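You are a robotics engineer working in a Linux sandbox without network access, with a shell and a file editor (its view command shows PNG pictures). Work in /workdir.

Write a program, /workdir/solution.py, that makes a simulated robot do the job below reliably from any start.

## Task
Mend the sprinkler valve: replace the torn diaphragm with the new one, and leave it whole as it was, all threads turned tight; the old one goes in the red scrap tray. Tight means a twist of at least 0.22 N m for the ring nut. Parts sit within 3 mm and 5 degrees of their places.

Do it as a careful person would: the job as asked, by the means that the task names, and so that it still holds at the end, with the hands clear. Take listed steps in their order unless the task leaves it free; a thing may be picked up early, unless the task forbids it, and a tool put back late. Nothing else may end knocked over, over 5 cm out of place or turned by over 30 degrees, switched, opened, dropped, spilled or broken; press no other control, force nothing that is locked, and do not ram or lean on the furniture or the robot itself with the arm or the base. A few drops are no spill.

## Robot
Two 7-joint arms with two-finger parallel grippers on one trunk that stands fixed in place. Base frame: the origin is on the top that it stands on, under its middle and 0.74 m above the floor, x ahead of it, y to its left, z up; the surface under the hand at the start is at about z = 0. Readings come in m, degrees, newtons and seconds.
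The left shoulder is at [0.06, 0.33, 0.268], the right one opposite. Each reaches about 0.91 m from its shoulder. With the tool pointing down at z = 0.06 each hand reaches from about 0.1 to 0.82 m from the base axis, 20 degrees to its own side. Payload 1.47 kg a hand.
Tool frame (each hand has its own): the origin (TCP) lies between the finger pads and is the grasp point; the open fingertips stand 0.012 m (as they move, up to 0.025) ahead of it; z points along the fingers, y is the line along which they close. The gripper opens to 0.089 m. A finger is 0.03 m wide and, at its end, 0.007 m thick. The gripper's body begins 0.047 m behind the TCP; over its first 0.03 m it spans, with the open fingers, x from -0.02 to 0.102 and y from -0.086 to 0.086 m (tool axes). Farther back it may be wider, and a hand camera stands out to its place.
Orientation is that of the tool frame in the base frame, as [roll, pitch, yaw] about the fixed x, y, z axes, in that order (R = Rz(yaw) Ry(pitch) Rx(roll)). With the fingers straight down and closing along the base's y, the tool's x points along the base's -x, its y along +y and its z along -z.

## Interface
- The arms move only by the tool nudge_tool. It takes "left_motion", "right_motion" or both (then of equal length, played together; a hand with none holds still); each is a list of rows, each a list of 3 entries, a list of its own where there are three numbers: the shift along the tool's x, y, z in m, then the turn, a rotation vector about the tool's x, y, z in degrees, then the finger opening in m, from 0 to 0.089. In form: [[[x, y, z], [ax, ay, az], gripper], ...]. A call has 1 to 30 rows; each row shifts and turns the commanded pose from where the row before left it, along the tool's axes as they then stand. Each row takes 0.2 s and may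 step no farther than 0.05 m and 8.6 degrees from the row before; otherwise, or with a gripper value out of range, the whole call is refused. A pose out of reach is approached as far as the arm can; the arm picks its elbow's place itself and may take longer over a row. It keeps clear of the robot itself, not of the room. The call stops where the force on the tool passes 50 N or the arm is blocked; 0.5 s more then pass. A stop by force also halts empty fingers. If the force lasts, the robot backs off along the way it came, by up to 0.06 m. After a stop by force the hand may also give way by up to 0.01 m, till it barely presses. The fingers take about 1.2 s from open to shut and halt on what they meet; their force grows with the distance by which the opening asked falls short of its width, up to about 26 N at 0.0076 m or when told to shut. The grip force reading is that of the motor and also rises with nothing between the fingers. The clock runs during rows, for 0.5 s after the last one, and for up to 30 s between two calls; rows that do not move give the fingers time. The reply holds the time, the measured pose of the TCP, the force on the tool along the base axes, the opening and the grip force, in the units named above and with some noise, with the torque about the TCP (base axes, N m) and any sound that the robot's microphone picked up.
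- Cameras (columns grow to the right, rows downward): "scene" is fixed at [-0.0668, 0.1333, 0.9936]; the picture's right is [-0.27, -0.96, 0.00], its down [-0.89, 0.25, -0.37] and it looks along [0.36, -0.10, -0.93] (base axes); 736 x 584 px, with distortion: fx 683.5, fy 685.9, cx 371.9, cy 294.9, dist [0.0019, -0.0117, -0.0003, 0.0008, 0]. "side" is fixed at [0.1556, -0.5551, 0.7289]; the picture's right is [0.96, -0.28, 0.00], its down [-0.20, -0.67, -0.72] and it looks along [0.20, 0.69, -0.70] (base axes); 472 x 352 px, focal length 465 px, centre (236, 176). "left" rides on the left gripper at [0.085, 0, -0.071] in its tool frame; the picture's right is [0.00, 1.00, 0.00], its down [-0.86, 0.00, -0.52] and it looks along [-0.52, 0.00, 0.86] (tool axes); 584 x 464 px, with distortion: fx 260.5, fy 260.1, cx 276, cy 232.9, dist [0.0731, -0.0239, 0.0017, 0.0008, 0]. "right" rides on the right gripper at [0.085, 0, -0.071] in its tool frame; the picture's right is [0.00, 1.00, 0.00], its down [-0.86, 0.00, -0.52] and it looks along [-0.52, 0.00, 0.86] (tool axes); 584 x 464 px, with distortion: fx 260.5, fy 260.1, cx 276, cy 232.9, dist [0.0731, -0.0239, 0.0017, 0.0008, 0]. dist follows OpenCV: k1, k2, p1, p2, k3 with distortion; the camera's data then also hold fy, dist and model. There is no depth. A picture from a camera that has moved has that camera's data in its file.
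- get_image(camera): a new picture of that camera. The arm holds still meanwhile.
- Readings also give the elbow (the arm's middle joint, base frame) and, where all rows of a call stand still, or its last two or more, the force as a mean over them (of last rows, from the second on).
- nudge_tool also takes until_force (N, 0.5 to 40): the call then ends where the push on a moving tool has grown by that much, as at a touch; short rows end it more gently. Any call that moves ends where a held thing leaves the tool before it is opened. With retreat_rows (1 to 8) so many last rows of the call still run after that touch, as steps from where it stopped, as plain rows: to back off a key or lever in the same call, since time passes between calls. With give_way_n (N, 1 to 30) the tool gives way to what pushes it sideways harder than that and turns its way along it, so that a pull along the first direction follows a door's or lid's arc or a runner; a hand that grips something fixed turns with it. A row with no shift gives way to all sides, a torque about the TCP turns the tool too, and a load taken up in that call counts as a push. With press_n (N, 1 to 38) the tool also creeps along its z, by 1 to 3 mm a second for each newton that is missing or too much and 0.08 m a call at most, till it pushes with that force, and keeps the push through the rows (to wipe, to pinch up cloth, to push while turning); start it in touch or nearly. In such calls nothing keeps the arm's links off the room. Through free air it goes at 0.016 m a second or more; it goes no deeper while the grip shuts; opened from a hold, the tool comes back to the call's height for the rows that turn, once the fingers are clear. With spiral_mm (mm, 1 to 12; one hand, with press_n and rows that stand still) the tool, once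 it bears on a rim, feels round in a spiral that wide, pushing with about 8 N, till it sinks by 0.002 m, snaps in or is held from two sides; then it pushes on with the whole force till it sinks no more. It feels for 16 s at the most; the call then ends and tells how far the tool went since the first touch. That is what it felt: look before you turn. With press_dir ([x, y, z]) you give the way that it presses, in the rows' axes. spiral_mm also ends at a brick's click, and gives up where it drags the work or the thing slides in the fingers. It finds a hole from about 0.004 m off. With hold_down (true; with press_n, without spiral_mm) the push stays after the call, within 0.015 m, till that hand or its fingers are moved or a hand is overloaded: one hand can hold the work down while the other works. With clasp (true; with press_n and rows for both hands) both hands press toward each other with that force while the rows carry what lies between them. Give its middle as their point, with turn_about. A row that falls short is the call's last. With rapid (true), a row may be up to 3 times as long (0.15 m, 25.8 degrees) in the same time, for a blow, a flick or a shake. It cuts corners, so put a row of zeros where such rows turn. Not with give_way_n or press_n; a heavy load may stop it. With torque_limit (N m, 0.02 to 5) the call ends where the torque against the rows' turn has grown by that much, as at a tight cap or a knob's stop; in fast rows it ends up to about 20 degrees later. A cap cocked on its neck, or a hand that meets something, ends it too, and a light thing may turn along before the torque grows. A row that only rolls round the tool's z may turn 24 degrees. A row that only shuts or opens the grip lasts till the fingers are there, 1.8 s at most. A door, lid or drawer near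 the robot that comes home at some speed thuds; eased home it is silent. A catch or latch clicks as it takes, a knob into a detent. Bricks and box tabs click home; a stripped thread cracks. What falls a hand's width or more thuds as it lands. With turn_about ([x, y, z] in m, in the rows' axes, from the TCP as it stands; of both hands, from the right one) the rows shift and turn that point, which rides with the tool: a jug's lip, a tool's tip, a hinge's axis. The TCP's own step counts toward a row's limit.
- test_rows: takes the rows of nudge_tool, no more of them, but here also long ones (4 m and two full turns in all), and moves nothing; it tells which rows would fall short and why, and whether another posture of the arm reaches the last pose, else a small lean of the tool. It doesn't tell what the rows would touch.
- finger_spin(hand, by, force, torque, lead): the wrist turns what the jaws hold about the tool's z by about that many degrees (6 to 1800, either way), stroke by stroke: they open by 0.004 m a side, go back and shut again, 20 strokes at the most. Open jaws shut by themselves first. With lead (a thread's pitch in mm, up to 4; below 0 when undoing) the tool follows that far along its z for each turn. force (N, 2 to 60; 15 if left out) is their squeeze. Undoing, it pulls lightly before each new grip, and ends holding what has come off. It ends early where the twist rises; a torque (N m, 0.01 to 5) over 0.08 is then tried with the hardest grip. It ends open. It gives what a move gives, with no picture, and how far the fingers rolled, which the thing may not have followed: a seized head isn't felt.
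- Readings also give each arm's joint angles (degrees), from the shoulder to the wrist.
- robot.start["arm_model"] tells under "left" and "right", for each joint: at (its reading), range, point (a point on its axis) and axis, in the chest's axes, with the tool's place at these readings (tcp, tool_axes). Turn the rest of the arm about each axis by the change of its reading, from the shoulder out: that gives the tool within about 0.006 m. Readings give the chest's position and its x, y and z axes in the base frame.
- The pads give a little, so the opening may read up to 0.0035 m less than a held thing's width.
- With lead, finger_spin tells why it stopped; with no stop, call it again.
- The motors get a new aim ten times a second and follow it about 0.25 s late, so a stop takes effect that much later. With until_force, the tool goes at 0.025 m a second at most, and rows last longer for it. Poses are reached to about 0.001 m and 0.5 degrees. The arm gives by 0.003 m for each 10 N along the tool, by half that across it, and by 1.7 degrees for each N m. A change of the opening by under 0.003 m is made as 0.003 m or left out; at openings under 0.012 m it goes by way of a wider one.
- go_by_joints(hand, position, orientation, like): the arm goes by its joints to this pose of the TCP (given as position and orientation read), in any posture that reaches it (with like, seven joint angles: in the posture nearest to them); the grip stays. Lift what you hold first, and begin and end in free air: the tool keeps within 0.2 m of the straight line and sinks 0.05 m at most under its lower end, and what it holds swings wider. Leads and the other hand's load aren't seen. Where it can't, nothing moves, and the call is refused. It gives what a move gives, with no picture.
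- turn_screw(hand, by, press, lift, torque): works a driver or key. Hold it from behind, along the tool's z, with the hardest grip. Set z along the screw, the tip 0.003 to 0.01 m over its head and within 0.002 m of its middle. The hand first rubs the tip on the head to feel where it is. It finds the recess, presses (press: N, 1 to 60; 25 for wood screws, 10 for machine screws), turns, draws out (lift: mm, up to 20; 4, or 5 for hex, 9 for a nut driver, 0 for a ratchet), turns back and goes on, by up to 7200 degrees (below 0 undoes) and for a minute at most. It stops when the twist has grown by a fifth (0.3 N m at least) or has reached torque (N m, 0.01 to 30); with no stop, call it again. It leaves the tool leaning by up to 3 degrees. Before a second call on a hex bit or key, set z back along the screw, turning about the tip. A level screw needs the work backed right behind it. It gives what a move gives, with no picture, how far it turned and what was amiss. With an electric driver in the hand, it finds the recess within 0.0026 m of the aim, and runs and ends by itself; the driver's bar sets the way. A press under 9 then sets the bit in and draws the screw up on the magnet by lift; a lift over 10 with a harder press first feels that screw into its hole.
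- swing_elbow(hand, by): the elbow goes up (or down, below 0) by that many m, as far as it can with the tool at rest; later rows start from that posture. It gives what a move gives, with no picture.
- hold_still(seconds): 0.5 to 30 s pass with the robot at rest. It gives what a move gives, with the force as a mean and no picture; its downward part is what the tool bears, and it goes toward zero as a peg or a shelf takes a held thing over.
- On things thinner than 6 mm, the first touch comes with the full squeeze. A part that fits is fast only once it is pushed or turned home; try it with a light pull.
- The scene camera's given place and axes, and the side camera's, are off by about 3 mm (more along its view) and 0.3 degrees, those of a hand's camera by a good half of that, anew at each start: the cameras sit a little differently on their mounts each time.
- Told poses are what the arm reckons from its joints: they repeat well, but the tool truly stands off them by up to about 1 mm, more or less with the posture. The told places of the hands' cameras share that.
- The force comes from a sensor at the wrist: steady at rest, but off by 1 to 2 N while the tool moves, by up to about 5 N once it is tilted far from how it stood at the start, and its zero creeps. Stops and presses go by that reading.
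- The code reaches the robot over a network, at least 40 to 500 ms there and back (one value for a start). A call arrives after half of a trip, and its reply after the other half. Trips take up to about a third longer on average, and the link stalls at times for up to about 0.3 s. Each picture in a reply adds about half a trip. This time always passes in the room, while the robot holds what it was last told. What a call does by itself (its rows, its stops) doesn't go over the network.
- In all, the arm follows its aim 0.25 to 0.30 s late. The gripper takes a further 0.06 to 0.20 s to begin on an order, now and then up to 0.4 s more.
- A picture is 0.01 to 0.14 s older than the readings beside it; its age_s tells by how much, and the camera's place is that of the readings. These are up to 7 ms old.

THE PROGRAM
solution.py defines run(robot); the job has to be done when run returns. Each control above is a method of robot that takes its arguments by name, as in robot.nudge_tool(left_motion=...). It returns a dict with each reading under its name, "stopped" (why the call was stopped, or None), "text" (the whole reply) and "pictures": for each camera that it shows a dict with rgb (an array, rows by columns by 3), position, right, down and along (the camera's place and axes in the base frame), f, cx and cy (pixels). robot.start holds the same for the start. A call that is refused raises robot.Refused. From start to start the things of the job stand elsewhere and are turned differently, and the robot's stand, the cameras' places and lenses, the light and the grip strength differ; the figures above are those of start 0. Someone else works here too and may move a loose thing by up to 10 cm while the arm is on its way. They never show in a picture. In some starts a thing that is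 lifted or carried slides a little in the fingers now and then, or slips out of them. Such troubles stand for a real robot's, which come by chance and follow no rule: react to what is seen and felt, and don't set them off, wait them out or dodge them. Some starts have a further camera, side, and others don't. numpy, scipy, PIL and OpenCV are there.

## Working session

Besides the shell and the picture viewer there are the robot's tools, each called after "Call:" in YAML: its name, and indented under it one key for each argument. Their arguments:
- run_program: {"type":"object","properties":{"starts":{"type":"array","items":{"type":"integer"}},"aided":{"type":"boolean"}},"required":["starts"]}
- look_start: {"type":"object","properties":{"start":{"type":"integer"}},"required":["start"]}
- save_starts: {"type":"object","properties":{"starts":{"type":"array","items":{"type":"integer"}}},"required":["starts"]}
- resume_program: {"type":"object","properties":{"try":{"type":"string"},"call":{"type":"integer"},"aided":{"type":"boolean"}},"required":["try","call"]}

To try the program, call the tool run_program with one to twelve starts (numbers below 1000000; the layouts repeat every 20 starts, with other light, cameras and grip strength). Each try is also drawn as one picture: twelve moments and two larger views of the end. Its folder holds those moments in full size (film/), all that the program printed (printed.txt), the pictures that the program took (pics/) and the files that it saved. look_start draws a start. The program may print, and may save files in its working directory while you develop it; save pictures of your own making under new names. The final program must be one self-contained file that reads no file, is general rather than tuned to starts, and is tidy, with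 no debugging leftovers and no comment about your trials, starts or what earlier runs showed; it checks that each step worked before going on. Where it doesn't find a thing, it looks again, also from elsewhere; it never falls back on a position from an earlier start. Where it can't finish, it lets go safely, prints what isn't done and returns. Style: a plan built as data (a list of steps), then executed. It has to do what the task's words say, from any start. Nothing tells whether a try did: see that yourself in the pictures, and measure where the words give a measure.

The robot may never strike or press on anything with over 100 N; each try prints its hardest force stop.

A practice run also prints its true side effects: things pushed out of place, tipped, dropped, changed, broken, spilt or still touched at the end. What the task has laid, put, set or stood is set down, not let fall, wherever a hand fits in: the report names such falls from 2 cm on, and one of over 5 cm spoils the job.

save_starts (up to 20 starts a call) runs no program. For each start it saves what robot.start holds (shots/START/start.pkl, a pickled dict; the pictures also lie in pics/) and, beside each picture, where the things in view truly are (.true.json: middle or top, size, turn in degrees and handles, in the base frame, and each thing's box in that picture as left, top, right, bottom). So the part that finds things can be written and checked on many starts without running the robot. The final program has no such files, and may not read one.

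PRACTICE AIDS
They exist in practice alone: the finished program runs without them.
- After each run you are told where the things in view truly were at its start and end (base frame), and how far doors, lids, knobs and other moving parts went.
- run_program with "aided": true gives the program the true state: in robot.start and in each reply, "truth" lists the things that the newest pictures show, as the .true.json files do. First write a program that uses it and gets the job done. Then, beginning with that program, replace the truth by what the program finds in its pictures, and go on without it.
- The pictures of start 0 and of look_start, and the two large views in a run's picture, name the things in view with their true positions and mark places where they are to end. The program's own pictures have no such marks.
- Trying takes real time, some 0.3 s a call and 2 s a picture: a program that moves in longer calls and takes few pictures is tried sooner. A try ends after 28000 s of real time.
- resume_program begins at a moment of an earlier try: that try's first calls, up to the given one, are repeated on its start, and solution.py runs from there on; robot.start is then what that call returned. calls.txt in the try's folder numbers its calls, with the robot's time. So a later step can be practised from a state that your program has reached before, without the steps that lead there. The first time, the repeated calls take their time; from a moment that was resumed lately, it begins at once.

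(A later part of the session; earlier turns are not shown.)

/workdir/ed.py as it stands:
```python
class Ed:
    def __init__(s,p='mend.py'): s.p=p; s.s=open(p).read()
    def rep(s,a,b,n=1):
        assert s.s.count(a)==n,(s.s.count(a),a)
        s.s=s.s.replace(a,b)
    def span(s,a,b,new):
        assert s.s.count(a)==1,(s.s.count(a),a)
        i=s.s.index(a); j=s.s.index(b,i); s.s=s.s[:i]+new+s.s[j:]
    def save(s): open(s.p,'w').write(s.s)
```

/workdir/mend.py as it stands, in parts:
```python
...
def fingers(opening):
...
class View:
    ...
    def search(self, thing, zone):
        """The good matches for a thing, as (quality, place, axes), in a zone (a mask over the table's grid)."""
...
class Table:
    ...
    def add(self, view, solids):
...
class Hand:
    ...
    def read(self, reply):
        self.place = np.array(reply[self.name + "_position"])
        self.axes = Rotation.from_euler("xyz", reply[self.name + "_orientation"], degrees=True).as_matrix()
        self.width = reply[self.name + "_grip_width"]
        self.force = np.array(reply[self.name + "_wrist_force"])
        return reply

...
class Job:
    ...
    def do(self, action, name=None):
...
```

```bash
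cd /workdir && cat > e29.py <<'E'
from ed import Ed
e=Ed()
e.rep('''        except (GiveUp, robot.Refused) as trouble:
''','''        except Exception as trouble:    # whatever stops the job, the hand is first emptied and taken away
''')
e.rep('''MOST_TURNING = 2200
TIGHT = 0.4
NUT_TIGHT_AT = 0.072
''','''MOST_TURNING = 2200                 # over twice what the nut's thread takes
TIGHT = 0.4                         # N m, well over the 0.22 that is asked
NUT_TIGHT_AT = 0.072                # height of the nut's foot when it is home
''')
e.rep('''        """Shut the fingers. Tells whether they hold the part. A fallen one will do askew, and off the valve anyhow."""
''','''        """Shut the fingers. Tells whether they hold the part.
        A fallen one may be askew and so wider; off the valve, where nothing else is near, any width will do."""
''')
e.save()
E
python3 e29.py && python3 - <<'E'
import ast,re
s=open('/workdir/mend.py').read()
t=ast.parse(s)
names=set()
for n in ast.walk(t):
    if isinstance(n,(ast.FunctionDef,ast.ClassDef)): names.add(n.name)
    if isinstance(n,ast.Assign):
        for x in n.targets:
            for y in ast.walk(x):
                if isinstance(y,ast.Name): names.add(y.id)
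                if isinstance(y,ast.Attribute): names.add(y.attr)
    if isinstance(n,(ast.Import,ast.ImportFrom)):
        for a in n.names: names.add(a.asname or a.name)
print('used once:',[n for n in sorted(names) if len(re.findall(r'\b'+n+r'\b',s))<2])
print('long:',[i+1 for i,l in enumerate(s.split('\n')) if len(l)>120])
print([ (i+1,l.strip()[:100]) for i,l in enumerate(s.split('\n')) if re.search(r'truth|debug|open\(|imwrite|pickle|trial|run \d|print',l)])
E
sed -n '1,48p' mend.py; sed -n '/def insert/,$p' mend.py
```

```text
used once: []
long: []
[(1233, 'print(f"{describe(action, name)}: {trouble}; trying again")'), (1250, 'print(f"Stopped at \'{describe(*step)}\': {trouble}.")'), (1251, 'print("Not done: " + ", ".join(describe(*rest) for rest in PLAN[index:]) + ".")'), (1253, 'print("The valve is mended and tight, and the torn diaphragm is in the scrap tray.")')]
"""Mend the sprinkler valve: swap the torn diaphragm for the new one and close the valve tight.

Things are found by matching the outlines of simple solids to the colours in the pictures.
The valve's axis is then felt with the fingers, which also calibrates the hand's camera.
Lengths are in metres and angles in degrees.
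"""
import contextlib
import itertools
import math
from dataclasses import dataclass, field, replace
from typing import NamedTuple

import cv2
import numpy as np
from scipy.spatial.transform import Rotation

PLAN = [
    ("survey", None),
    ("centre_on_valve", None),
    ("unscrew", "ring nut"),
    ("set_aside", "ring nut"),
    ("set_aside", "bonnet"),
    ("set_aside", "spring"),
    ("scrap", "torn diaphragm"),
    ("insert", "new diaphragm"),
    ("insert", "spring"),
    ("insert", "bonnet"),
    ("screw_on", "ring nut"),
    ("withdraw", None),
]
RESTS_ON = {"spring": "new diaphragm", "bonnet": "spring", "ring nut": "bonnet"}
ATTEMPTS = 16

UP = np.array([0.0, 0.0, 1.0])
FLAT = np.array([1.0, 1.0, 0.0])
PITCH = 0.003
MOST_TURNING = 2200                 # over twice what the nut's thread takes
TIGHT = 0.4                         # N m, well over the 0.22 that is asked
NUT_TIGHT_AT = 0.072                # height of the nut's foot when it is home
TRAY_FLOOR = 0.004
RIGHTING_LEANS = (-55.0, 35.0)      # a lying part is taken at the first lean and stood up at the second
SHOULDERS = {"left": np.array([0.06, 0.33, 0.0]), "right": np.array([0.06, -0.33, 0.0])}
SHOULDER_HEIGHT = 0.268


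class Retry(Exception):
    """The step did not work and is to be begun again."""

    def insert(self, part):
        """Put a part in its seat on the valve. If it keeps refusing, the part under it is put in afresh."""
        under = self.under.get(part)
        if under and not under.seated:
            self.insert(under)
        self.take(part)
        if self.hand is not self.main or self.hand.pose.lean or part.fallen:
            self.put_down(part)
            self.use(self.main)
            raise Retry("it has to be taken anew, straight and by the main hand")
        hand, seat = self.hand, self.valve.place + part.seat * UP
        heading = hand.pose.heading
        if part is self.things["bonnet"]:       # it goes back turned as it was
            heading = nearest_turn(heading - azimuth(hand.load_pose()[1][:, 0]), np.mean(self.stroke))
        goals = [self.put_pose(seat, heading) for heading in self.valve_headings(heading)]
        goal = self.approach(goals, 0.02, part.grip.opening)
        if not goal:
            raise Retry("the hand cannot get over the valve")
        gap = hand.lower(goal, beyond=0.008)
        if not -0.006 < gap < 0.0025 and not (0 < gap < 0.013 and hand.feel_in()):
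            hand.follow([hand.pose.raised(0.035)], step=0.005)
            self.put_down(part)
            part.refusals += 1
            if under and part.refusals % 3 == 0:
                under.fallen = True
                self.set_aside(under)
            raise Retry("it did not sink into its seat")
        part.place, part.seated = seat, True
        self.let_go(0.0 if part is self.nut else 0.045)

    def screw_on(self, nut):
        """Set the nut on its thread and turn it until the wrist feels that it is tight."""
        if not nut.seated or nut.place[2] > nut.seat - 0.0005:
            self.insert(nut)
        first, last = self.stroke
        for _ in range(math.ceil(MOST_TURNING / (last - first))):
            if self.turn_nut(last, first, 0.25) and self.nut_is_tight():
                if nut.place[2] < NUT_TIGHT_AT + PITCH:
                    return
                break
        self.unscrew(nut)
        self.put_down(nut)
        raise Retry("the nut did not run down its thread")

    def nut_is_tight(self):
        hand = self.hand
        hand.set_opening(self.nut.grip.opening)
        hand.roll_to(self.grip_pose(self.nut, np.mean(self.stroke)))
        reply = hand.read(self.robot.finger_spin(hand=hand.name, by=60, force=25, lead=1000 * PITCH, torque=TIGHT))
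        hand.find_aim([hand.pose])
        hand.opening = min(hand.width, 0.089)
        return "rose to the torque" in reply["text"]

    def withdraw(self):
        """Take the hand away, and see that the valve is whole."""
        hand = self.hand
        hand.set_opening(0.08)
        hand.follow([self.grip_pose(self.nut, hand.pose.heading).raised(0.085)], step=0.02)
        quality, place, _ = hand.view().fit(VALVE_TOP, self.valve.place)
        hand.follow([hand.pose.at(0.3)])
        if quality < 0.45 or np.linalg.norm(place - self.valve.place) > 0.003:
            raise GiveUp("the closed valve does not look as it did")

    def empty_hand(self):
        if self.hand.load:
            self.put_down(self.hand.load)

    def clear_hand(self):
        """Open the fingers and rise; what is still held is first lowered until it bears."""
        hand = self.hand
        if hand.load:
            hand.lower(hand.pose.at(0.03))
            self.let_go(0.0)
        hand.set_opening(max(hand.opening, min(hand.width + 0.015, 0.089)))
        hand.follow([hand.pose.at(max(0.3, hand.place[2]))])

    # Doing a step until it has worked

    def recover(self, trouble):
        if isinstance(trouble, Stuck):
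            self.shunned += [self.goal] if self.goal else []
            trouble.hand.back_out()
        elif isinstance(trouble, Slipped) and np.linalg.norm(trouble.part.place - self.valve.place) < 0.02:
            part = trouble.part     # it may have dropped into its seat, so it is felt for there first
            part.place, part.seated, part.lost = self.valve.place + part.seat * UP, True, False

    def do(self, action, name=None):
        trouble = None
        for _ in range(ATTEMPTS):
            try:
                self.recover(trouble)
                return getattr(self, action)(*([self.things[name]] if name else []))
            except Retry as error:
                trouble = error
                print(f"{describe(action, name)}: {trouble}; trying again")
        raise GiveUp(trouble)


def describe(action, name):
    return f"{action.replace('_', ' ')} {name or ''}".strip()


def run(robot):
    job = Job(robot)
    for index, step in enumerate(PLAN):
        try:
            job.do(*step)
        except Exception as trouble:    # whatever stops the job, the hand is first emptied and taken away
            for action in ("empty_hand", "clear_hand"):
                with contextlib.suppress(GiveUp, robot.Refused):
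                    job.do(action)
            print(f"Stopped at '{describe(*step)}': {trouble}.")
            print("Not done: " + ", ".join(describe(*rest) for rest in PLAN[index:]) + ".")
            return
    print("The valve is mended and tight, and the torn diaphragm is in the scrap tray.")
```

```bash
cd /workdir && cp mend.py solution.py && python3 -m py_compile solution.py && md5sum solution.py
```

```text
878eadd223e5eecd7025d076437d178d  solution.py
```

Call:
run_program:
  starts: [100,101,102,103,104,105,106,107,108,109,110,111]

```text
start 100: the program ran to its end; ended at 449 s after 208 calls; force stops 0; side effects: none; picture: runs/032_start100/film.png
truly, at the start (base frame, m): new diaphragm middle [0.185, -0.134, 0.014], turned 113.0 degrees; valve bonnet middle [0.33, 0.12, 0.107], turned -90.0 degrees; ring nut middle [0.33, 0.12, 0.082], turned -90.0 degrees; red scrap tray top [0.201, 0.051, 0.004], turned 56.0 degrees; leaflet middle [0.556, 0.245, 0.133], turned -80.0 degrees; red scrap tray middle [0.201, 0.051, 0.013], turned 56.0 degrees
truly, at the end (base frame, m): new diaphragm middle [0.33, 0.12, 0.084], turned 112.0 degrees; valve bonnet middle [0.33, 0.121, 0.107], turned -91.0 degrees; ring nut middle [0.33, 0.12, 0.082], turned 77.0 degrees; torn diaphragm middle [0.202, 0.05, 0.018], turned -89.0 degrees; red scrap tray top [0.201, 0.051, 0.004], turned 56.0 degrees; red scrap tray middle [0.201, 0.051, 0.013], turned 56.0 degrees; leaflet middle [0.556, 0.245, 0.133], turned -80.0 degrees
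insert spring: it did not sink into its seat; trying again
The valve is mended and tight, and the torn diaphragm is in the scrap tray.

start 101: the program ran to its end; ended at 400 s after 201 calls; force stops 0; side effects: none; picture: runs/032_start101/film.png
truly, at the start (base frame, m): new diaphragm middle [0.081, -0.055, 0.014], turned 25.0 degrees; valve bonnet middle [0.23, 0.02, 0.107], turned -90.0 degrees; ring nut middle [0.23, 0.02, 0.082], turned -90.0 degrees; red scrap tray top [0.29, -0.25, 0.004], turned -90.0 degrees; leaflet middle [0.461, 0.127, 0.133], turned -91.0 degrees; red scrap tray middle [0.29, -0.25, 0.013], turned -90.0 degrees
truly, at the end (base frame, m): new diaphragm middle [0.23, 0.02, 0.084], turned -5.0 degrees; valve bonnet middle [0.231, 0.02, 0.107], turned -91.0 degrees; ring nut middle [0.23, 0.02, 0.082], turned 77.0 degrees; torn diaphragm middle [0.289, -0.249, 0.018], turned -90.0 degrees; red scrap tray top [0.29, -0.25, 0.004], turned -90.0 degrees; leaflet middle [0.461, 0.127, 0.133], turned -91.0 degrees; red scrap tray middle [0.29, -0.25, 0.013], turned -90.0 degrees
insert new diaphragm: it is not where it was; trying again
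insert new diaphragm: it has to be taken anew, straight and by the main hand; trying again
The valve is mended and tight, and the torn diaphragm is in the scrap tray.

start 102: the program ran to its end; ended at 460 s after 206 calls; force stops 0; side effects: none; picture: runs/032_start102/film.png
truly, at the start (base frame, m): new diaphragm middle [0.188, -0.1, 0.014], turned 41.0 degrees; valve bonnet middle [0.38, 0.12, 0.107], turned -90.0 degrees; ring nut middle [0.38, 0.12, 0.082], turned -90.0 degrees; red scrap tray top [0.325, -0.149, 0.004], turned -165.0 degrees; red scrap tray middle [0.325, -0.149, 0.013], turned -165.0 degrees; leaflet middle [0.624, 0.083, 0.133], turned -106.0 degrees
truly, at the end (base frame, m): new diaphragm middle [0.38, 0.12, 0.084], turned 42.0 degrees; valve bonnet middle [0.379, 0.12, 0.107], turned -90.0 degrees; ring nut middle [0.38, 0.12, 0.082], turned 60.0 degrees; torn diaphragm middle [0.326, -0.149, 0.018], turned -90.0 degrees; red scrap tray top [0.325, -0.149, 0.004], turned -165.0 degrees; leaflet middle [0.624, 0.083, 0.133], turned -106.0 degrees; red scrap tray middle [0.325, -0.149, 0.013], turned -165.0 degrees
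insert spring: it is not between the fingers; trying again
insert spring: it has to be taken anew, straight and by the main hand; trying again
The valve is mended and tight, and the torn diaphragm is in the scrap tray.

start 103: the program ran to its end; ended at 448 s after 266 calls; force stops 0; side effects: none; picture: runs/032_start103/film.png
truly, at the start (base frame, m): new diaphragm middle [0.126, -0.197, 0.014], turned 17.0 degrees; valve bonnet middle [0.23, 0.12, 0.107], turned -90.0 degrees; ring nut middle [0.23, 0.12, 0.082], turned -90.0 degrees; red scrap tray top [0.127, 0.087, 0.004], turned -96.0 degrees; leaflet middle [0.464, 0.17, 0.133], turned -94.0 degrees
truly, at the end (base frame, m): new diaphragm middle [0.23, 0.12, 0.084], turned 28.0 degrees; valve bonnet middle [0.23, 0.12, 0.107], turned -90.0 degrees; ring nut middle [0.23, 0.12, 0.082], turned 75.0 degrees; torn diaphragm middle [0.127, 0.087, 0.018], turned -90.0 degrees; red scrap tray top [0.127, 0.087, 0.004], turned -96.0 degrees; red scrap tray middle [0.127, 0.087, 0.013], turned -96.0 degrees; leaflet middle [0.464, 0.17, 0.133], turned -94.0 degrees
insert new diaphragm: it is not where it was; trying again
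insert new diaphragm: the arm did not get where it was sent; trying again
insert new diaphragm: the arm did not get where it was sent; trying again
insert new diaphragm: it has to be taken anew, straight and by the main hand; trying again
The valve is mended and tight, and the torn diaphragm is in the scrap tray.

start 104: the program ran to its end; ended at 499 s after 220 calls; force stops 0; side effects: none; picture: runs/032_start104/film.png
truly, at the start (base frame, m): new diaphragm middle [0.143, 0.032, 0.014], turned -53.0 degrees; valve bonnet middle [0.23, 0.07, 0.107], turned -90.0 degrees; ring nut middle [0.23, 0.07, 0.082], turned -90.0 degrees; red scrap tray top [0.171, -0.208, 0.004], turned 108.0 degrees; leaflet middle [0.451, -0.006, 0.133], turned -108.0 degrees; red scrap tray middle [0.171, -0.208, 0.013], turned 108.0 degrees
truly, at the end (base frame, m): new diaphragm middle [0.229, 0.07, 0.084], turned -53.0 degrees; valve bonnet middle [0.23, 0.071, 0.107], turned -89.0 degrees; ring nut middle [0.23, 0.07, 0.082], turned 74.0 degrees; torn diaphragm middle [0.169, -0.209, 0.018], turned -90.0 degrees; red scrap tray top [0.171, -0.209, 0.004], turned 108.0 degrees; leaflet middle [0.451, -0.006, 0.133], turned -108.0 degrees; red scrap tray middle [0.171, -0.209, 0.013], turned 108.0 degrees
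insert spring: it is not where it was; trying again
insert spring: it has to be taken anew, straight and by the main hand; trying again
screw on ring nut: it did not sink into its seat; trying again
The valve is mended and tight, and the torn diaphragm is in the scrap tray.

start 105: the program ran to its end; ended at 431 s after 184 calls; force stops 0; side effects: none; picture: runs/032_start105/film.png
truly, at the start (base frame, m): new diaphragm middle [0.184, -0.094, 0.014], turned 170.0 degrees; valve bonnet middle [0.38, 0.12, 0.107], turned -90.0 degrees; ring nut middle [0.38, 0.12, 0.082], turned -90.0 degrees; red scrap tray top [0.4, -0.074, 0.004], turned 8.0 degrees; red scrap tray middle [0.4, -0.074, 0.013], turned 8.0 degrees; leaflet middle [0.604, 0.171, 0.133], turned -85.0 degrees
truly, at the end (base frame, m): new diaphragm middle [0.379, 0.12, 0.084], turned 170.0 degrees; valve bonnet middle [0.38, 0.12, 0.107], turned -90.0 degrees; ring nut middle [0.38, 0.12, 0.082], turned 119.0 degrees; torn diaphragm middle [0.401, -0.075, 0.018], turned -90.0 degrees; red scrap tray top [0.4, -0.074, 0.004], turned 8.0 degrees; leaflet middle [0.604, 0.171, 0.133], turned -85.0 degrees; red scrap tray middle [0.4, -0.074, 0.013], turned 8.0 degrees
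insert new diaphragm: it is not where it was; trying again
The valve is mended and tight, and the torn diaphragm is in the scrap tray.

start 106: the program ran to its end; ended at 489 s after 201 calls; force stops 0; side effects: none; picture: runs/032_start106/film.png
truly, at the start (base frame, m): new diaphragm middle [0.167, -0.023, 0.014], turned 138.0 degrees; valve bonnet middle [0.33, 0.12, 0.107], turned -90.0 degrees; ring nut middle [0.33, 0.12, 0.082], turned -90.0 degrees; red scrap tray top [0.346, -0.134, 0.004], turned 97.0 degrees; leaflet middle [0.557, 0.237, 0.133], turned -94.0 degrees; red scrap tray middle [0.346, -0.134, 0.013], turned 97.0 degrees
truly, at the end (base frame, m): new diaphragm middle [0.33, 0.12, 0.084], turned 139.0 degrees; valve bonnet middle [0.33, 0.12, 0.107], turned -93.0 degrees; ring nut middle [0.33, 0.12, 0.082], turned 73.0 degrees; torn diaphragm middle [0.346, -0.133, 0.018], turned -90.0 degrees; red scrap tray top [0.346, -0.134, 0.004], turned 97.0 degrees; leaflet middle [0.557, 0.237, 0.133], turned -94.0 degrees; red scrap tray middle [0.346, -0.134, 0.013], turned 97.0 degrees
set aside ring nut: it slipped out of the fingers; trying again
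insert new diaphragm: it is not where it was; trying again
The valve is mended and tight, and the torn diaphragm is in the scrap tray.

start 107: the program ran to its end; ended at 376 s after 180 calls; force stops 0; side effects: none; picture: runs/032_start107/film.png
truly, at the start (base frame, m): new diaphragm middle [0.245, -0.023, 0.014], turned -110.0 degrees; valve bonnet middle [0.23, 0.17, 0.107], turned -90.0 degrees; ring nut middle [0.23, 0.17, 0.082], turned -90.0 degrees; red scrap tray top [0.114, -0.119, 0.004], turned -9.0 degrees; leaflet middle [0.475, 0.085, 0.133], turned -73.0 degrees
truly, at the end (base frame, m): new diaphragm middle [0.229, 0.17, 0.084], turned -111.0 degrees; valve bonnet middle [0.23, 0.17, 0.107], turned -96.0 degrees; ring nut middle [0.23, 0.17, 0.082], turned 76.0 degrees; torn diaphragm middle [0.115, -0.12, 0.018], turned -106.0 degrees; red scrap tray top [0.114, -0.119, 0.004], turned -9.0 degrees; leaflet middle [0.475, 0.085, 0.133], turned -73.0 degrees; red scrap tray middle [0.114, -0.119, 0.013], turned -9.0 degrees
The valve is mended and tight, and the torn diaphragm is in the scrap tray.

start 108: the program ran to its end; ended at 452 s after 209 calls; force stops 0; side effects: none; picture: runs/032_start108/film.png
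truly, at the start (base frame, m): new diaphragm middle [0.231, -0.328, 0.014], turned -93.0 degrees; valve bonnet middle [0.23, 0.07, 0.107], turned -90.0 degrees; ring nut middle [0.23, 0.07, 0.082], turned -90.0 degrees; red scrap tray top [0.258, -0.146, 0.004], turned -6.0 degrees; leaflet middle [0.485, 0.102, 0.133], turned -99.0 degrees; red scrap tray middle [0.258, -0.146, 0.013], turned -6.0 degrees
truly, at the end (base frame, m): new diaphragm middle [0.23, 0.07, 0.084], turned -93.0 degrees; valve bonnet middle [0.23, 0.07, 0.107], turned -90.0 degrees; ring nut middle [0.23, 0.07, 0.082], turned 87.0 degrees; torn diaphragm middle [0.258, -0.147, 0.018], turned -89.0 degrees; red scrap tray top [0.258, -0.146, 0.004], turned -6.0 degrees; leaflet middle [0.485, 0.102, 0.133], turned -99.0 degrees; red scrap tray middle [0.258, -0.146, 0.013], turned -6.0 degrees
screw on ring nut: it did not sink into its seat; trying again
The valve is mended and tight, and the torn diaphragm is in the scrap tray.

start 109: the program ran to its end; ended at 521 s after 214 calls; force stops 0; side effects: none; picture: runs/032_start109/film.png
truly, at the start (base frame, m): new diaphragm middle [0.171, -0.042, 0.014], turned 89.0 degrees; valve bonnet middle [0.28, 0.12, 0.107], turned -90.0 degrees; ring nut middle [0.28, 0.12, 0.082], turned -90.0 degrees; red scrap tray top [0.225, -0.16, 0.004], turned -175.0 degrees; leaflet middle [0.556, 0.007, 0.133], turned -90.0 degrees; red scrap tray middle [0.225, -0.16, 0.013], turned -175.0 degrees
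truly, at the end (base frame, m): new diaphragm middle [0.28, 0.12, 0.084], turned 89.0 degrees; valve bonnet middle [0.281, 0.12, 0.107], turned 179.0 degrees; ring nut middle [0.28, 0.12, 0.082], turned 75.0 degrees; torn diaphragm middle [0.224, -0.16, 0.018], turned -93.0 degrees; red scrap tray top [0.225, -0.16, 0.004], turned -175.0 degrees; leaflet middle [0.558, 0.006, 0.133], turned -91.0 degrees; red scrap tray middle [0.225, -0.16, 0.013], turned -175.0 degrees
set aside bonnet: it slipped out of the fingers; trying again
insert bonnet: it has to be taken anew, straight and by the main hand; trying again
The valve is mended and tight, and the torn diaphragm is in the scrap tray.

start 110: the program ran to its end; ended at 448 s after 200 calls; force stops 0; side effects: none; picture: runs/032_start110/film.png
truly, at the start (base frame, m): new diaphragm middle [0.089, -0.048, 0.014], turned 15.0 degrees; valve bonnet middle [0.23, 0.17, 0.107], turned -90.0 degrees; ring nut middle [0.23, 0.17, 0.082], turned -90.0 degrees; red scrap tray top [0.202, -0.103, 0.004], turned 90.0 degrees; leaflet middle [0.453, 0.2, 0.133], turned -76.0 degrees; red scrap tray middle [0.202, -0.103, 0.013], turned 90.0 degrees
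truly, at the end (base frame, m): new diaphragm middle [0.23, 0.17, 0.084], turned 15.0 degrees; valve bonnet middle [0.23, 0.171, 0.107], turned -91.0 degrees; ring nut middle [0.23, 0.17, 0.082], turned 60.0 degrees; torn diaphragm middle [0.202, -0.101, 0.018], turned -90.0 degrees; red scrap tray top [0.202, -0.103, 0.004], turned 90.0 degrees; leaflet middle [0.453, 0.2, 0.133], turned -76.0 degrees; red scrap tray middle [0.202, -0.103, 0.013], turned 90.0 degrees
insert new diaphragm: it has to be taken anew, straight and by the main hand; trying again
The valve is mended and tight, and the torn diaphragm is in the scrap tray.

start 111: the program ran to its end; ended at 422 s after 185 calls; force stops 0; side effects: none; picture: runs/032_start111/film.png
truly, at the start (base frame, m): new diaphragm middle [0.221, -0.166, 0.014], turned -31.0 degrees; valve bonnet middle [0.28, 0.07, 0.107], turned -90.0 degrees; ring nut middle [0.28, 0.07, 0.082], turned -90.0 degrees; red scrap tray top [0.34, -0.2, 0.004], turned -90.0 degrees; leaflet middle [0.544, 0.144, 0.133], turned -102.0 degrees; red scrap tray middle [0.34, -0.2, 0.013], turned -90.0 degrees
truly, at the end (base frame, m): new diaphragm middle [0.28, 0.07, 0.084], turned -31.0 degrees; valve bonnet middle [0.28, 0.071, 0.107], turned -90.0 degrees; ring nut middle [0.28, 0.07, 0.082], turned 78.0 degrees; torn diaphragm middle [0.34, -0.2, 0.018], turned -90.0 degrees; red scrap tray top [0.34, -0.2, 0.004], turned -90.0 degrees; leaflet middle [0.544, 0.144, 0.133], turned -102.0 degrees; red scrap tray middle [0.34, -0.2, 0.013], turned -90.0 degrees
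The valve is mended and tight, and the torn diaphragm is in the scrap tray.
```

Call:
run_program:
  starts: [112,113,114,115,116,117,118,119]

```text
start 112: the program ran to its end; ended at 330 s after 3036 calls; force stops 0; side effects: none; picture: runs/033_start112/film.png
truly, at the start (base frame, m): new diaphragm middle [0.327, 0.154, 0.014], turned -153.0 degrees; valve bonnet middle [0.23, 0.22, 0.107], turned -90.0 degrees; ring nut middle [0.23, 0.22, 0.082], turned -90.0 degrees; red scrap tray top [0.29, -0.05, 0.004], turned -90.0 degrees; leaflet middle [0.513, 0.301, 0.133], turned -86.0 degrees; red scrap tray middle [0.29, -0.05, 0.013], turned -90.0 degrees
truly, at the end (base frame, m): new diaphragm middle [0.327, 0.154, 0.014], turned -153.0 degrees; valve bonnet middle [0.23, 0.22, 0.107], turned -90.0 degrees; ring nut middle [0.23, 0.22, 0.089], turned 90.0 degrees; red scrap tray top [0.29, -0.05, 0.004], turned -90.0 degrees; leaflet middle [0.513, 0.301, 0.133], turned -86.0 degrees; red scrap tray middle [0.29, -0.05, 0.013], turned -90.0 degrees
clear hand: the arm did not get where it was sent; trying again
clear hand: the arm did not get where it was sent; trying again
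clear hand: the arm did not get where it was sent; trying again
clear hand: the arm did not get where it was sent; trying again
Stopped at 'set aside ring nut': there is no free spot for it.
Not done: set aside ring nut, set aside bonnet, set aside spring, scrap torn diaphragm, insert new diaphragm, insert spring, insert bonnet, screw on ring nut, withdraw.

start 113: the program ran to its end; ended at 378 s after 185 calls; force stops 0; side effects: none; picture: runs/033_start113/film.png
truly, at the start (base frame, m): new diaphragm middle [0.212, -0.009, 0.014], turned 147.0 degrees; valve bonnet middle [0.38, 0.12, 0.107], turned -90.0 degrees; ring nut middle [0.38, 0.12, 0.082], turned -90.0 degrees; red scrap tray top [0.282, -0.142, 0.004], turned -131.0 degrees; red scrap tray middle [0.282, -0.142, 0.013], turned -131.0 degrees; leaflet middle [0.607, 0.096, 0.133], turned -106.0 degrees
truly, at the end (base frame, m): new diaphragm middle [0.38, 0.12, 0.084], turned 147.0 degrees; valve bonnet middle [0.38, 0.12, 0.107], turned -90.0 degrees; ring nut middle [0.38, 0.12, 0.082], turned 75.0 degrees; torn diaphragm middle [0.281, -0.142, 0.018], turned -106.0 degrees; red scrap tray top [0.282, -0.142, 0.004], turned -131.0 degrees; leaflet middle [0.607, 0.096, 0.133], turned -106.0 degrees; red scrap tray middle [0.282, -0.142, 0.013], turned -131.0 degrees
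The valve is mended and tight, and the torn diaphragm is in the scrap tray.

start 114: the program ran to its end; ended at 436 s after 188 calls; force stops 0; side effects: none; picture: runs/033_start114/film.png
truly, at the start (base frame, m): new diaphragm middle [0.289, -0.11, 0.014], turned -34.0 degrees; valve bonnet middle [0.33, 0.12, 0.107], turned -90.0 degrees; ring nut middle [0.33, 0.12, 0.082], turned -90.0 degrees; red scrap tray top [0.39, -0.15, 0.004], turned -90.0 degrees; leaflet middle [0.542, 0.233, 0.133], turned -91.0 degrees; red scrap tray middle [0.39, -0.15, 0.013], turned -90.0 degrees
truly, at the end (base frame, m): new diaphragm middle [0.33, 0.12, 0.084], turned -34.0 degrees; valve bonnet middle [0.33, 0.12, 0.107], turned -90.0 degrees; ring nut middle [0.33, 0.12, 0.082], turned 61.0 degrees; torn diaphragm middle [0.389, -0.15, 0.018], turned -90.0 degrees; red scrap tray top [0.39, -0.15, 0.004], turned -90.0 degrees; leaflet middle [0.542, 0.233, 0.133], turned -91.0 degrees; red scrap tray middle [0.39, -0.15, 0.013], turned -90.0 degrees
insert new diaphragm: it is not where it was; trying again
The valve is mended and tight, and the torn diaphragm is in the scrap tray.

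start 115: the program ran to its end; ended at 382 s after 184 calls; force stops 0; side effects: none; picture: runs/033_start115/film.png
truly, at the start (base frame, m): new diaphragm middle [0.147, 0.031, 0.014], turned 69.0 degrees; valve bonnet middle [0.23, 0.07, 0.107], turned -90.0 degrees; ring nut middle [0.23, 0.07, 0.082], turned -90.0 degrees; red scrap tray top [0.186, -0.182, 0.004], turned -153.0 degrees; leaflet middle [0.472, -0.028, 0.133], turned -100.0 degrees; red scrap tray middle [0.186, -0.182, 0.013], turned -153.0 degrees
truly, at the end (base frame, m): new diaphragm middle [0.23, 0.07, 0.084], turned 69.0 degrees; valve bonnet middle [0.23, 0.07, 0.107], turned -90.0 degrees; ring nut middle [0.23, 0.07, 0.082], turned 130.0 degrees; torn diaphragm middle [0.185, -0.181, 0.018], turned -89.0 degrees; red scrap tray top [0.186, -0.182, 0.004], turned -153.0 degrees; leaflet middle [0.472, -0.028, 0.133], turned -100.0 degrees; red scrap tray middle [0.186, -0.182, 0.013], turned -153.0 degrees
insert new diaphragm: it is not where it was; trying again
The valve is mended and tight, and the torn diaphragm is in the scrap tray.

start 116: the program ran to its end; ended at 176 s after 87 calls; force stops 0; side effects: none; picture: runs/033_start116/film.png
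truly, at the start (base frame, m): new diaphragm middle [0.128, -0.024, 0.014], turned 162.0 degrees; valve bonnet middle [0.33, 0.12, 0.107], turned -90.0 degrees; ring nut middle [0.33, 0.12, 0.082], turned -90.0 degrees; red scrap tray top [0.279, -0.174, 0.004], turned 150.0 degrees; leaflet middle [0.575, 0.032, 0.133], turned -93.0 degrees; red scrap tray middle [0.279, -0.174, 0.013], turned 150.0 degrees
truly, at the end (base frame, m): new diaphragm middle [0.128, -0.024, 0.014], turned 162.0 degrees; valve bonnet middle [0.33, 0.121, 0.107], turned -97.0 degrees; ring nut middle [0.351, 0.347, 0.01], turned -50.0 degrees; red scrap tray top [0.279, -0.174, 0.004], turned 150.0 degrees
set aside bonnet: it slipped out of the fingers; trying again
Stopped at 'set aside bonnet': it is nowhere to be seen.
Not done: set aside bonnet, set aside spring, scrap torn diaphragm, insert new diaphragm, insert spring, insert bonnet, screw on ring nut, withdraw.

start 117: the program ran to its end; ended at 485 s after 231 calls; force stops 0; side effects: none; picture: runs/033_start117/film.png
truly, at the start (base frame, m): new diaphragm middle [0.061, -0.209, 0.014], turned 3.0 degrees; valve bonnet middle [0.18, 0.07, 0.107], turned -90.0 degrees; ring nut middle [0.18, 0.07, 0.082], turned -90.0 degrees; red scrap tray top [0.24, -0.2, 0.004], turned -90.0 degrees; leaflet middle [0.391, 0.101, 0.133], turned -96.0 degrees; red scrap tray middle [0.24, -0.2, 0.013], turned -90.0 degrees
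truly, at the end (base frame, m): new diaphragm middle [0.18, 0.069, 0.084], turned 169.0 degrees; valve bonnet middle [0.18, 0.07, 0.107], turned -90.0 degrees; ring nut middle [0.18, 0.07, 0.082], turned 132.0 degrees; torn diaphragm middle [0.241, -0.199, 0.018], turned -90.0 degrees; red scrap tray top [0.24, -0.2, 0.004], turned -90.0 degrees; leaflet middle [0.391, 0.101, 0.133], turned -96.0 degrees; red scrap tray middle [0.24, -0.2, 0.013], turned -90.0 degrees
insert new diaphragm: it has to be taken anew, straight and by the main hand; trying again
insert spring: it has to be taken anew, straight and by the main hand; trying again
screw on ring nut: it is not where it was; trying again
The valve is mended and tight, and the torn diaphragm is in the scrap tray.

start 118: the program ran to its end; ended at 442 s after 185 calls; force stops 0; side effects: none; picture: runs/033_start118/film.png
truly, at the start (base frame, m): new diaphragm middle [0.316, 0.018, 0.014], turned 141.0 degrees; valve bonnet middle [0.23, 0.07, 0.107], turned -90.0 degrees; ring nut middle [0.23, 0.07, 0.082], turned -90.0 degrees; red scrap tray top [0.29, -0.2, 0.004], turned -90.0 degrees; leaflet middle [0.494, 0.038, 0.133], turned -80.0 degrees; red scrap tray middle [0.29, -0.2, 0.013], turned -90.0 degrees
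truly, at the end (base frame, m): new diaphragm middle [0.23, 0.07, 0.084], turned 140.0 degrees; valve bonnet middle [0.23, 0.07, 0.107], turned -90.0 degrees; ring nut middle [0.23, 0.07, 0.082], turned 78.0 degrees; torn diaphragm middle [0.291, -0.2, 0.018], turned -90.0 degrees; red scrap tray top [0.29, -0.2, 0.004], turned -90.0 degrees; leaflet middle [0.494, 0.038, 0.133], turned -80.0 degrees; red scrap tray middle [0.29, -0.2, 0.013], turned -90.0 degrees
The valve is mended and tight, and the torn diaphragm is in the scrap tray.

start 119: the program ran to its end; ended at 402 s after 185 calls; force stops 0; side effects: none; picture: runs/033_start119/film.png
truly, at the start (base frame, m): new diaphragm middle [0.369, -0.095, 0.014], turned 77.0 degrees; valve bonnet middle [0.28, 0.07, 0.107], turned -90.0 degrees; ring nut middle [0.28, 0.07, 0.082], turned -90.0 degrees; red scrap tray top [0.172, -0.125, 0.004], turned -45.0 degrees; leaflet middle [0.538, 0.144, 0.133], turned -89.0 degrees; red scrap tray middle [0.172, -0.125, 0.013], turned -45.0 degrees
truly, at the end (base frame, m): new diaphragm middle [0.28, 0.071, 0.084], turned 77.0 degrees; valve bonnet middle [0.28, 0.07, 0.107], turned -89.0 degrees; ring nut middle [0.28, 0.07, 0.082], turned 80.0 degrees; torn diaphragm middle [0.172, -0.124, 0.018], turned -90.0 degrees; red scrap tray top [0.172, -0.125, 0.004], turned -45.0 degrees; leaflet middle [0.538, 0.144, 0.133], turned -89.0 degrees; red scrap tray middle [0.172, -0.125, 0.013], turned -45.0 degrees
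The valve is mended and tight, and the torn diaphragm is in the scrap tray.
```

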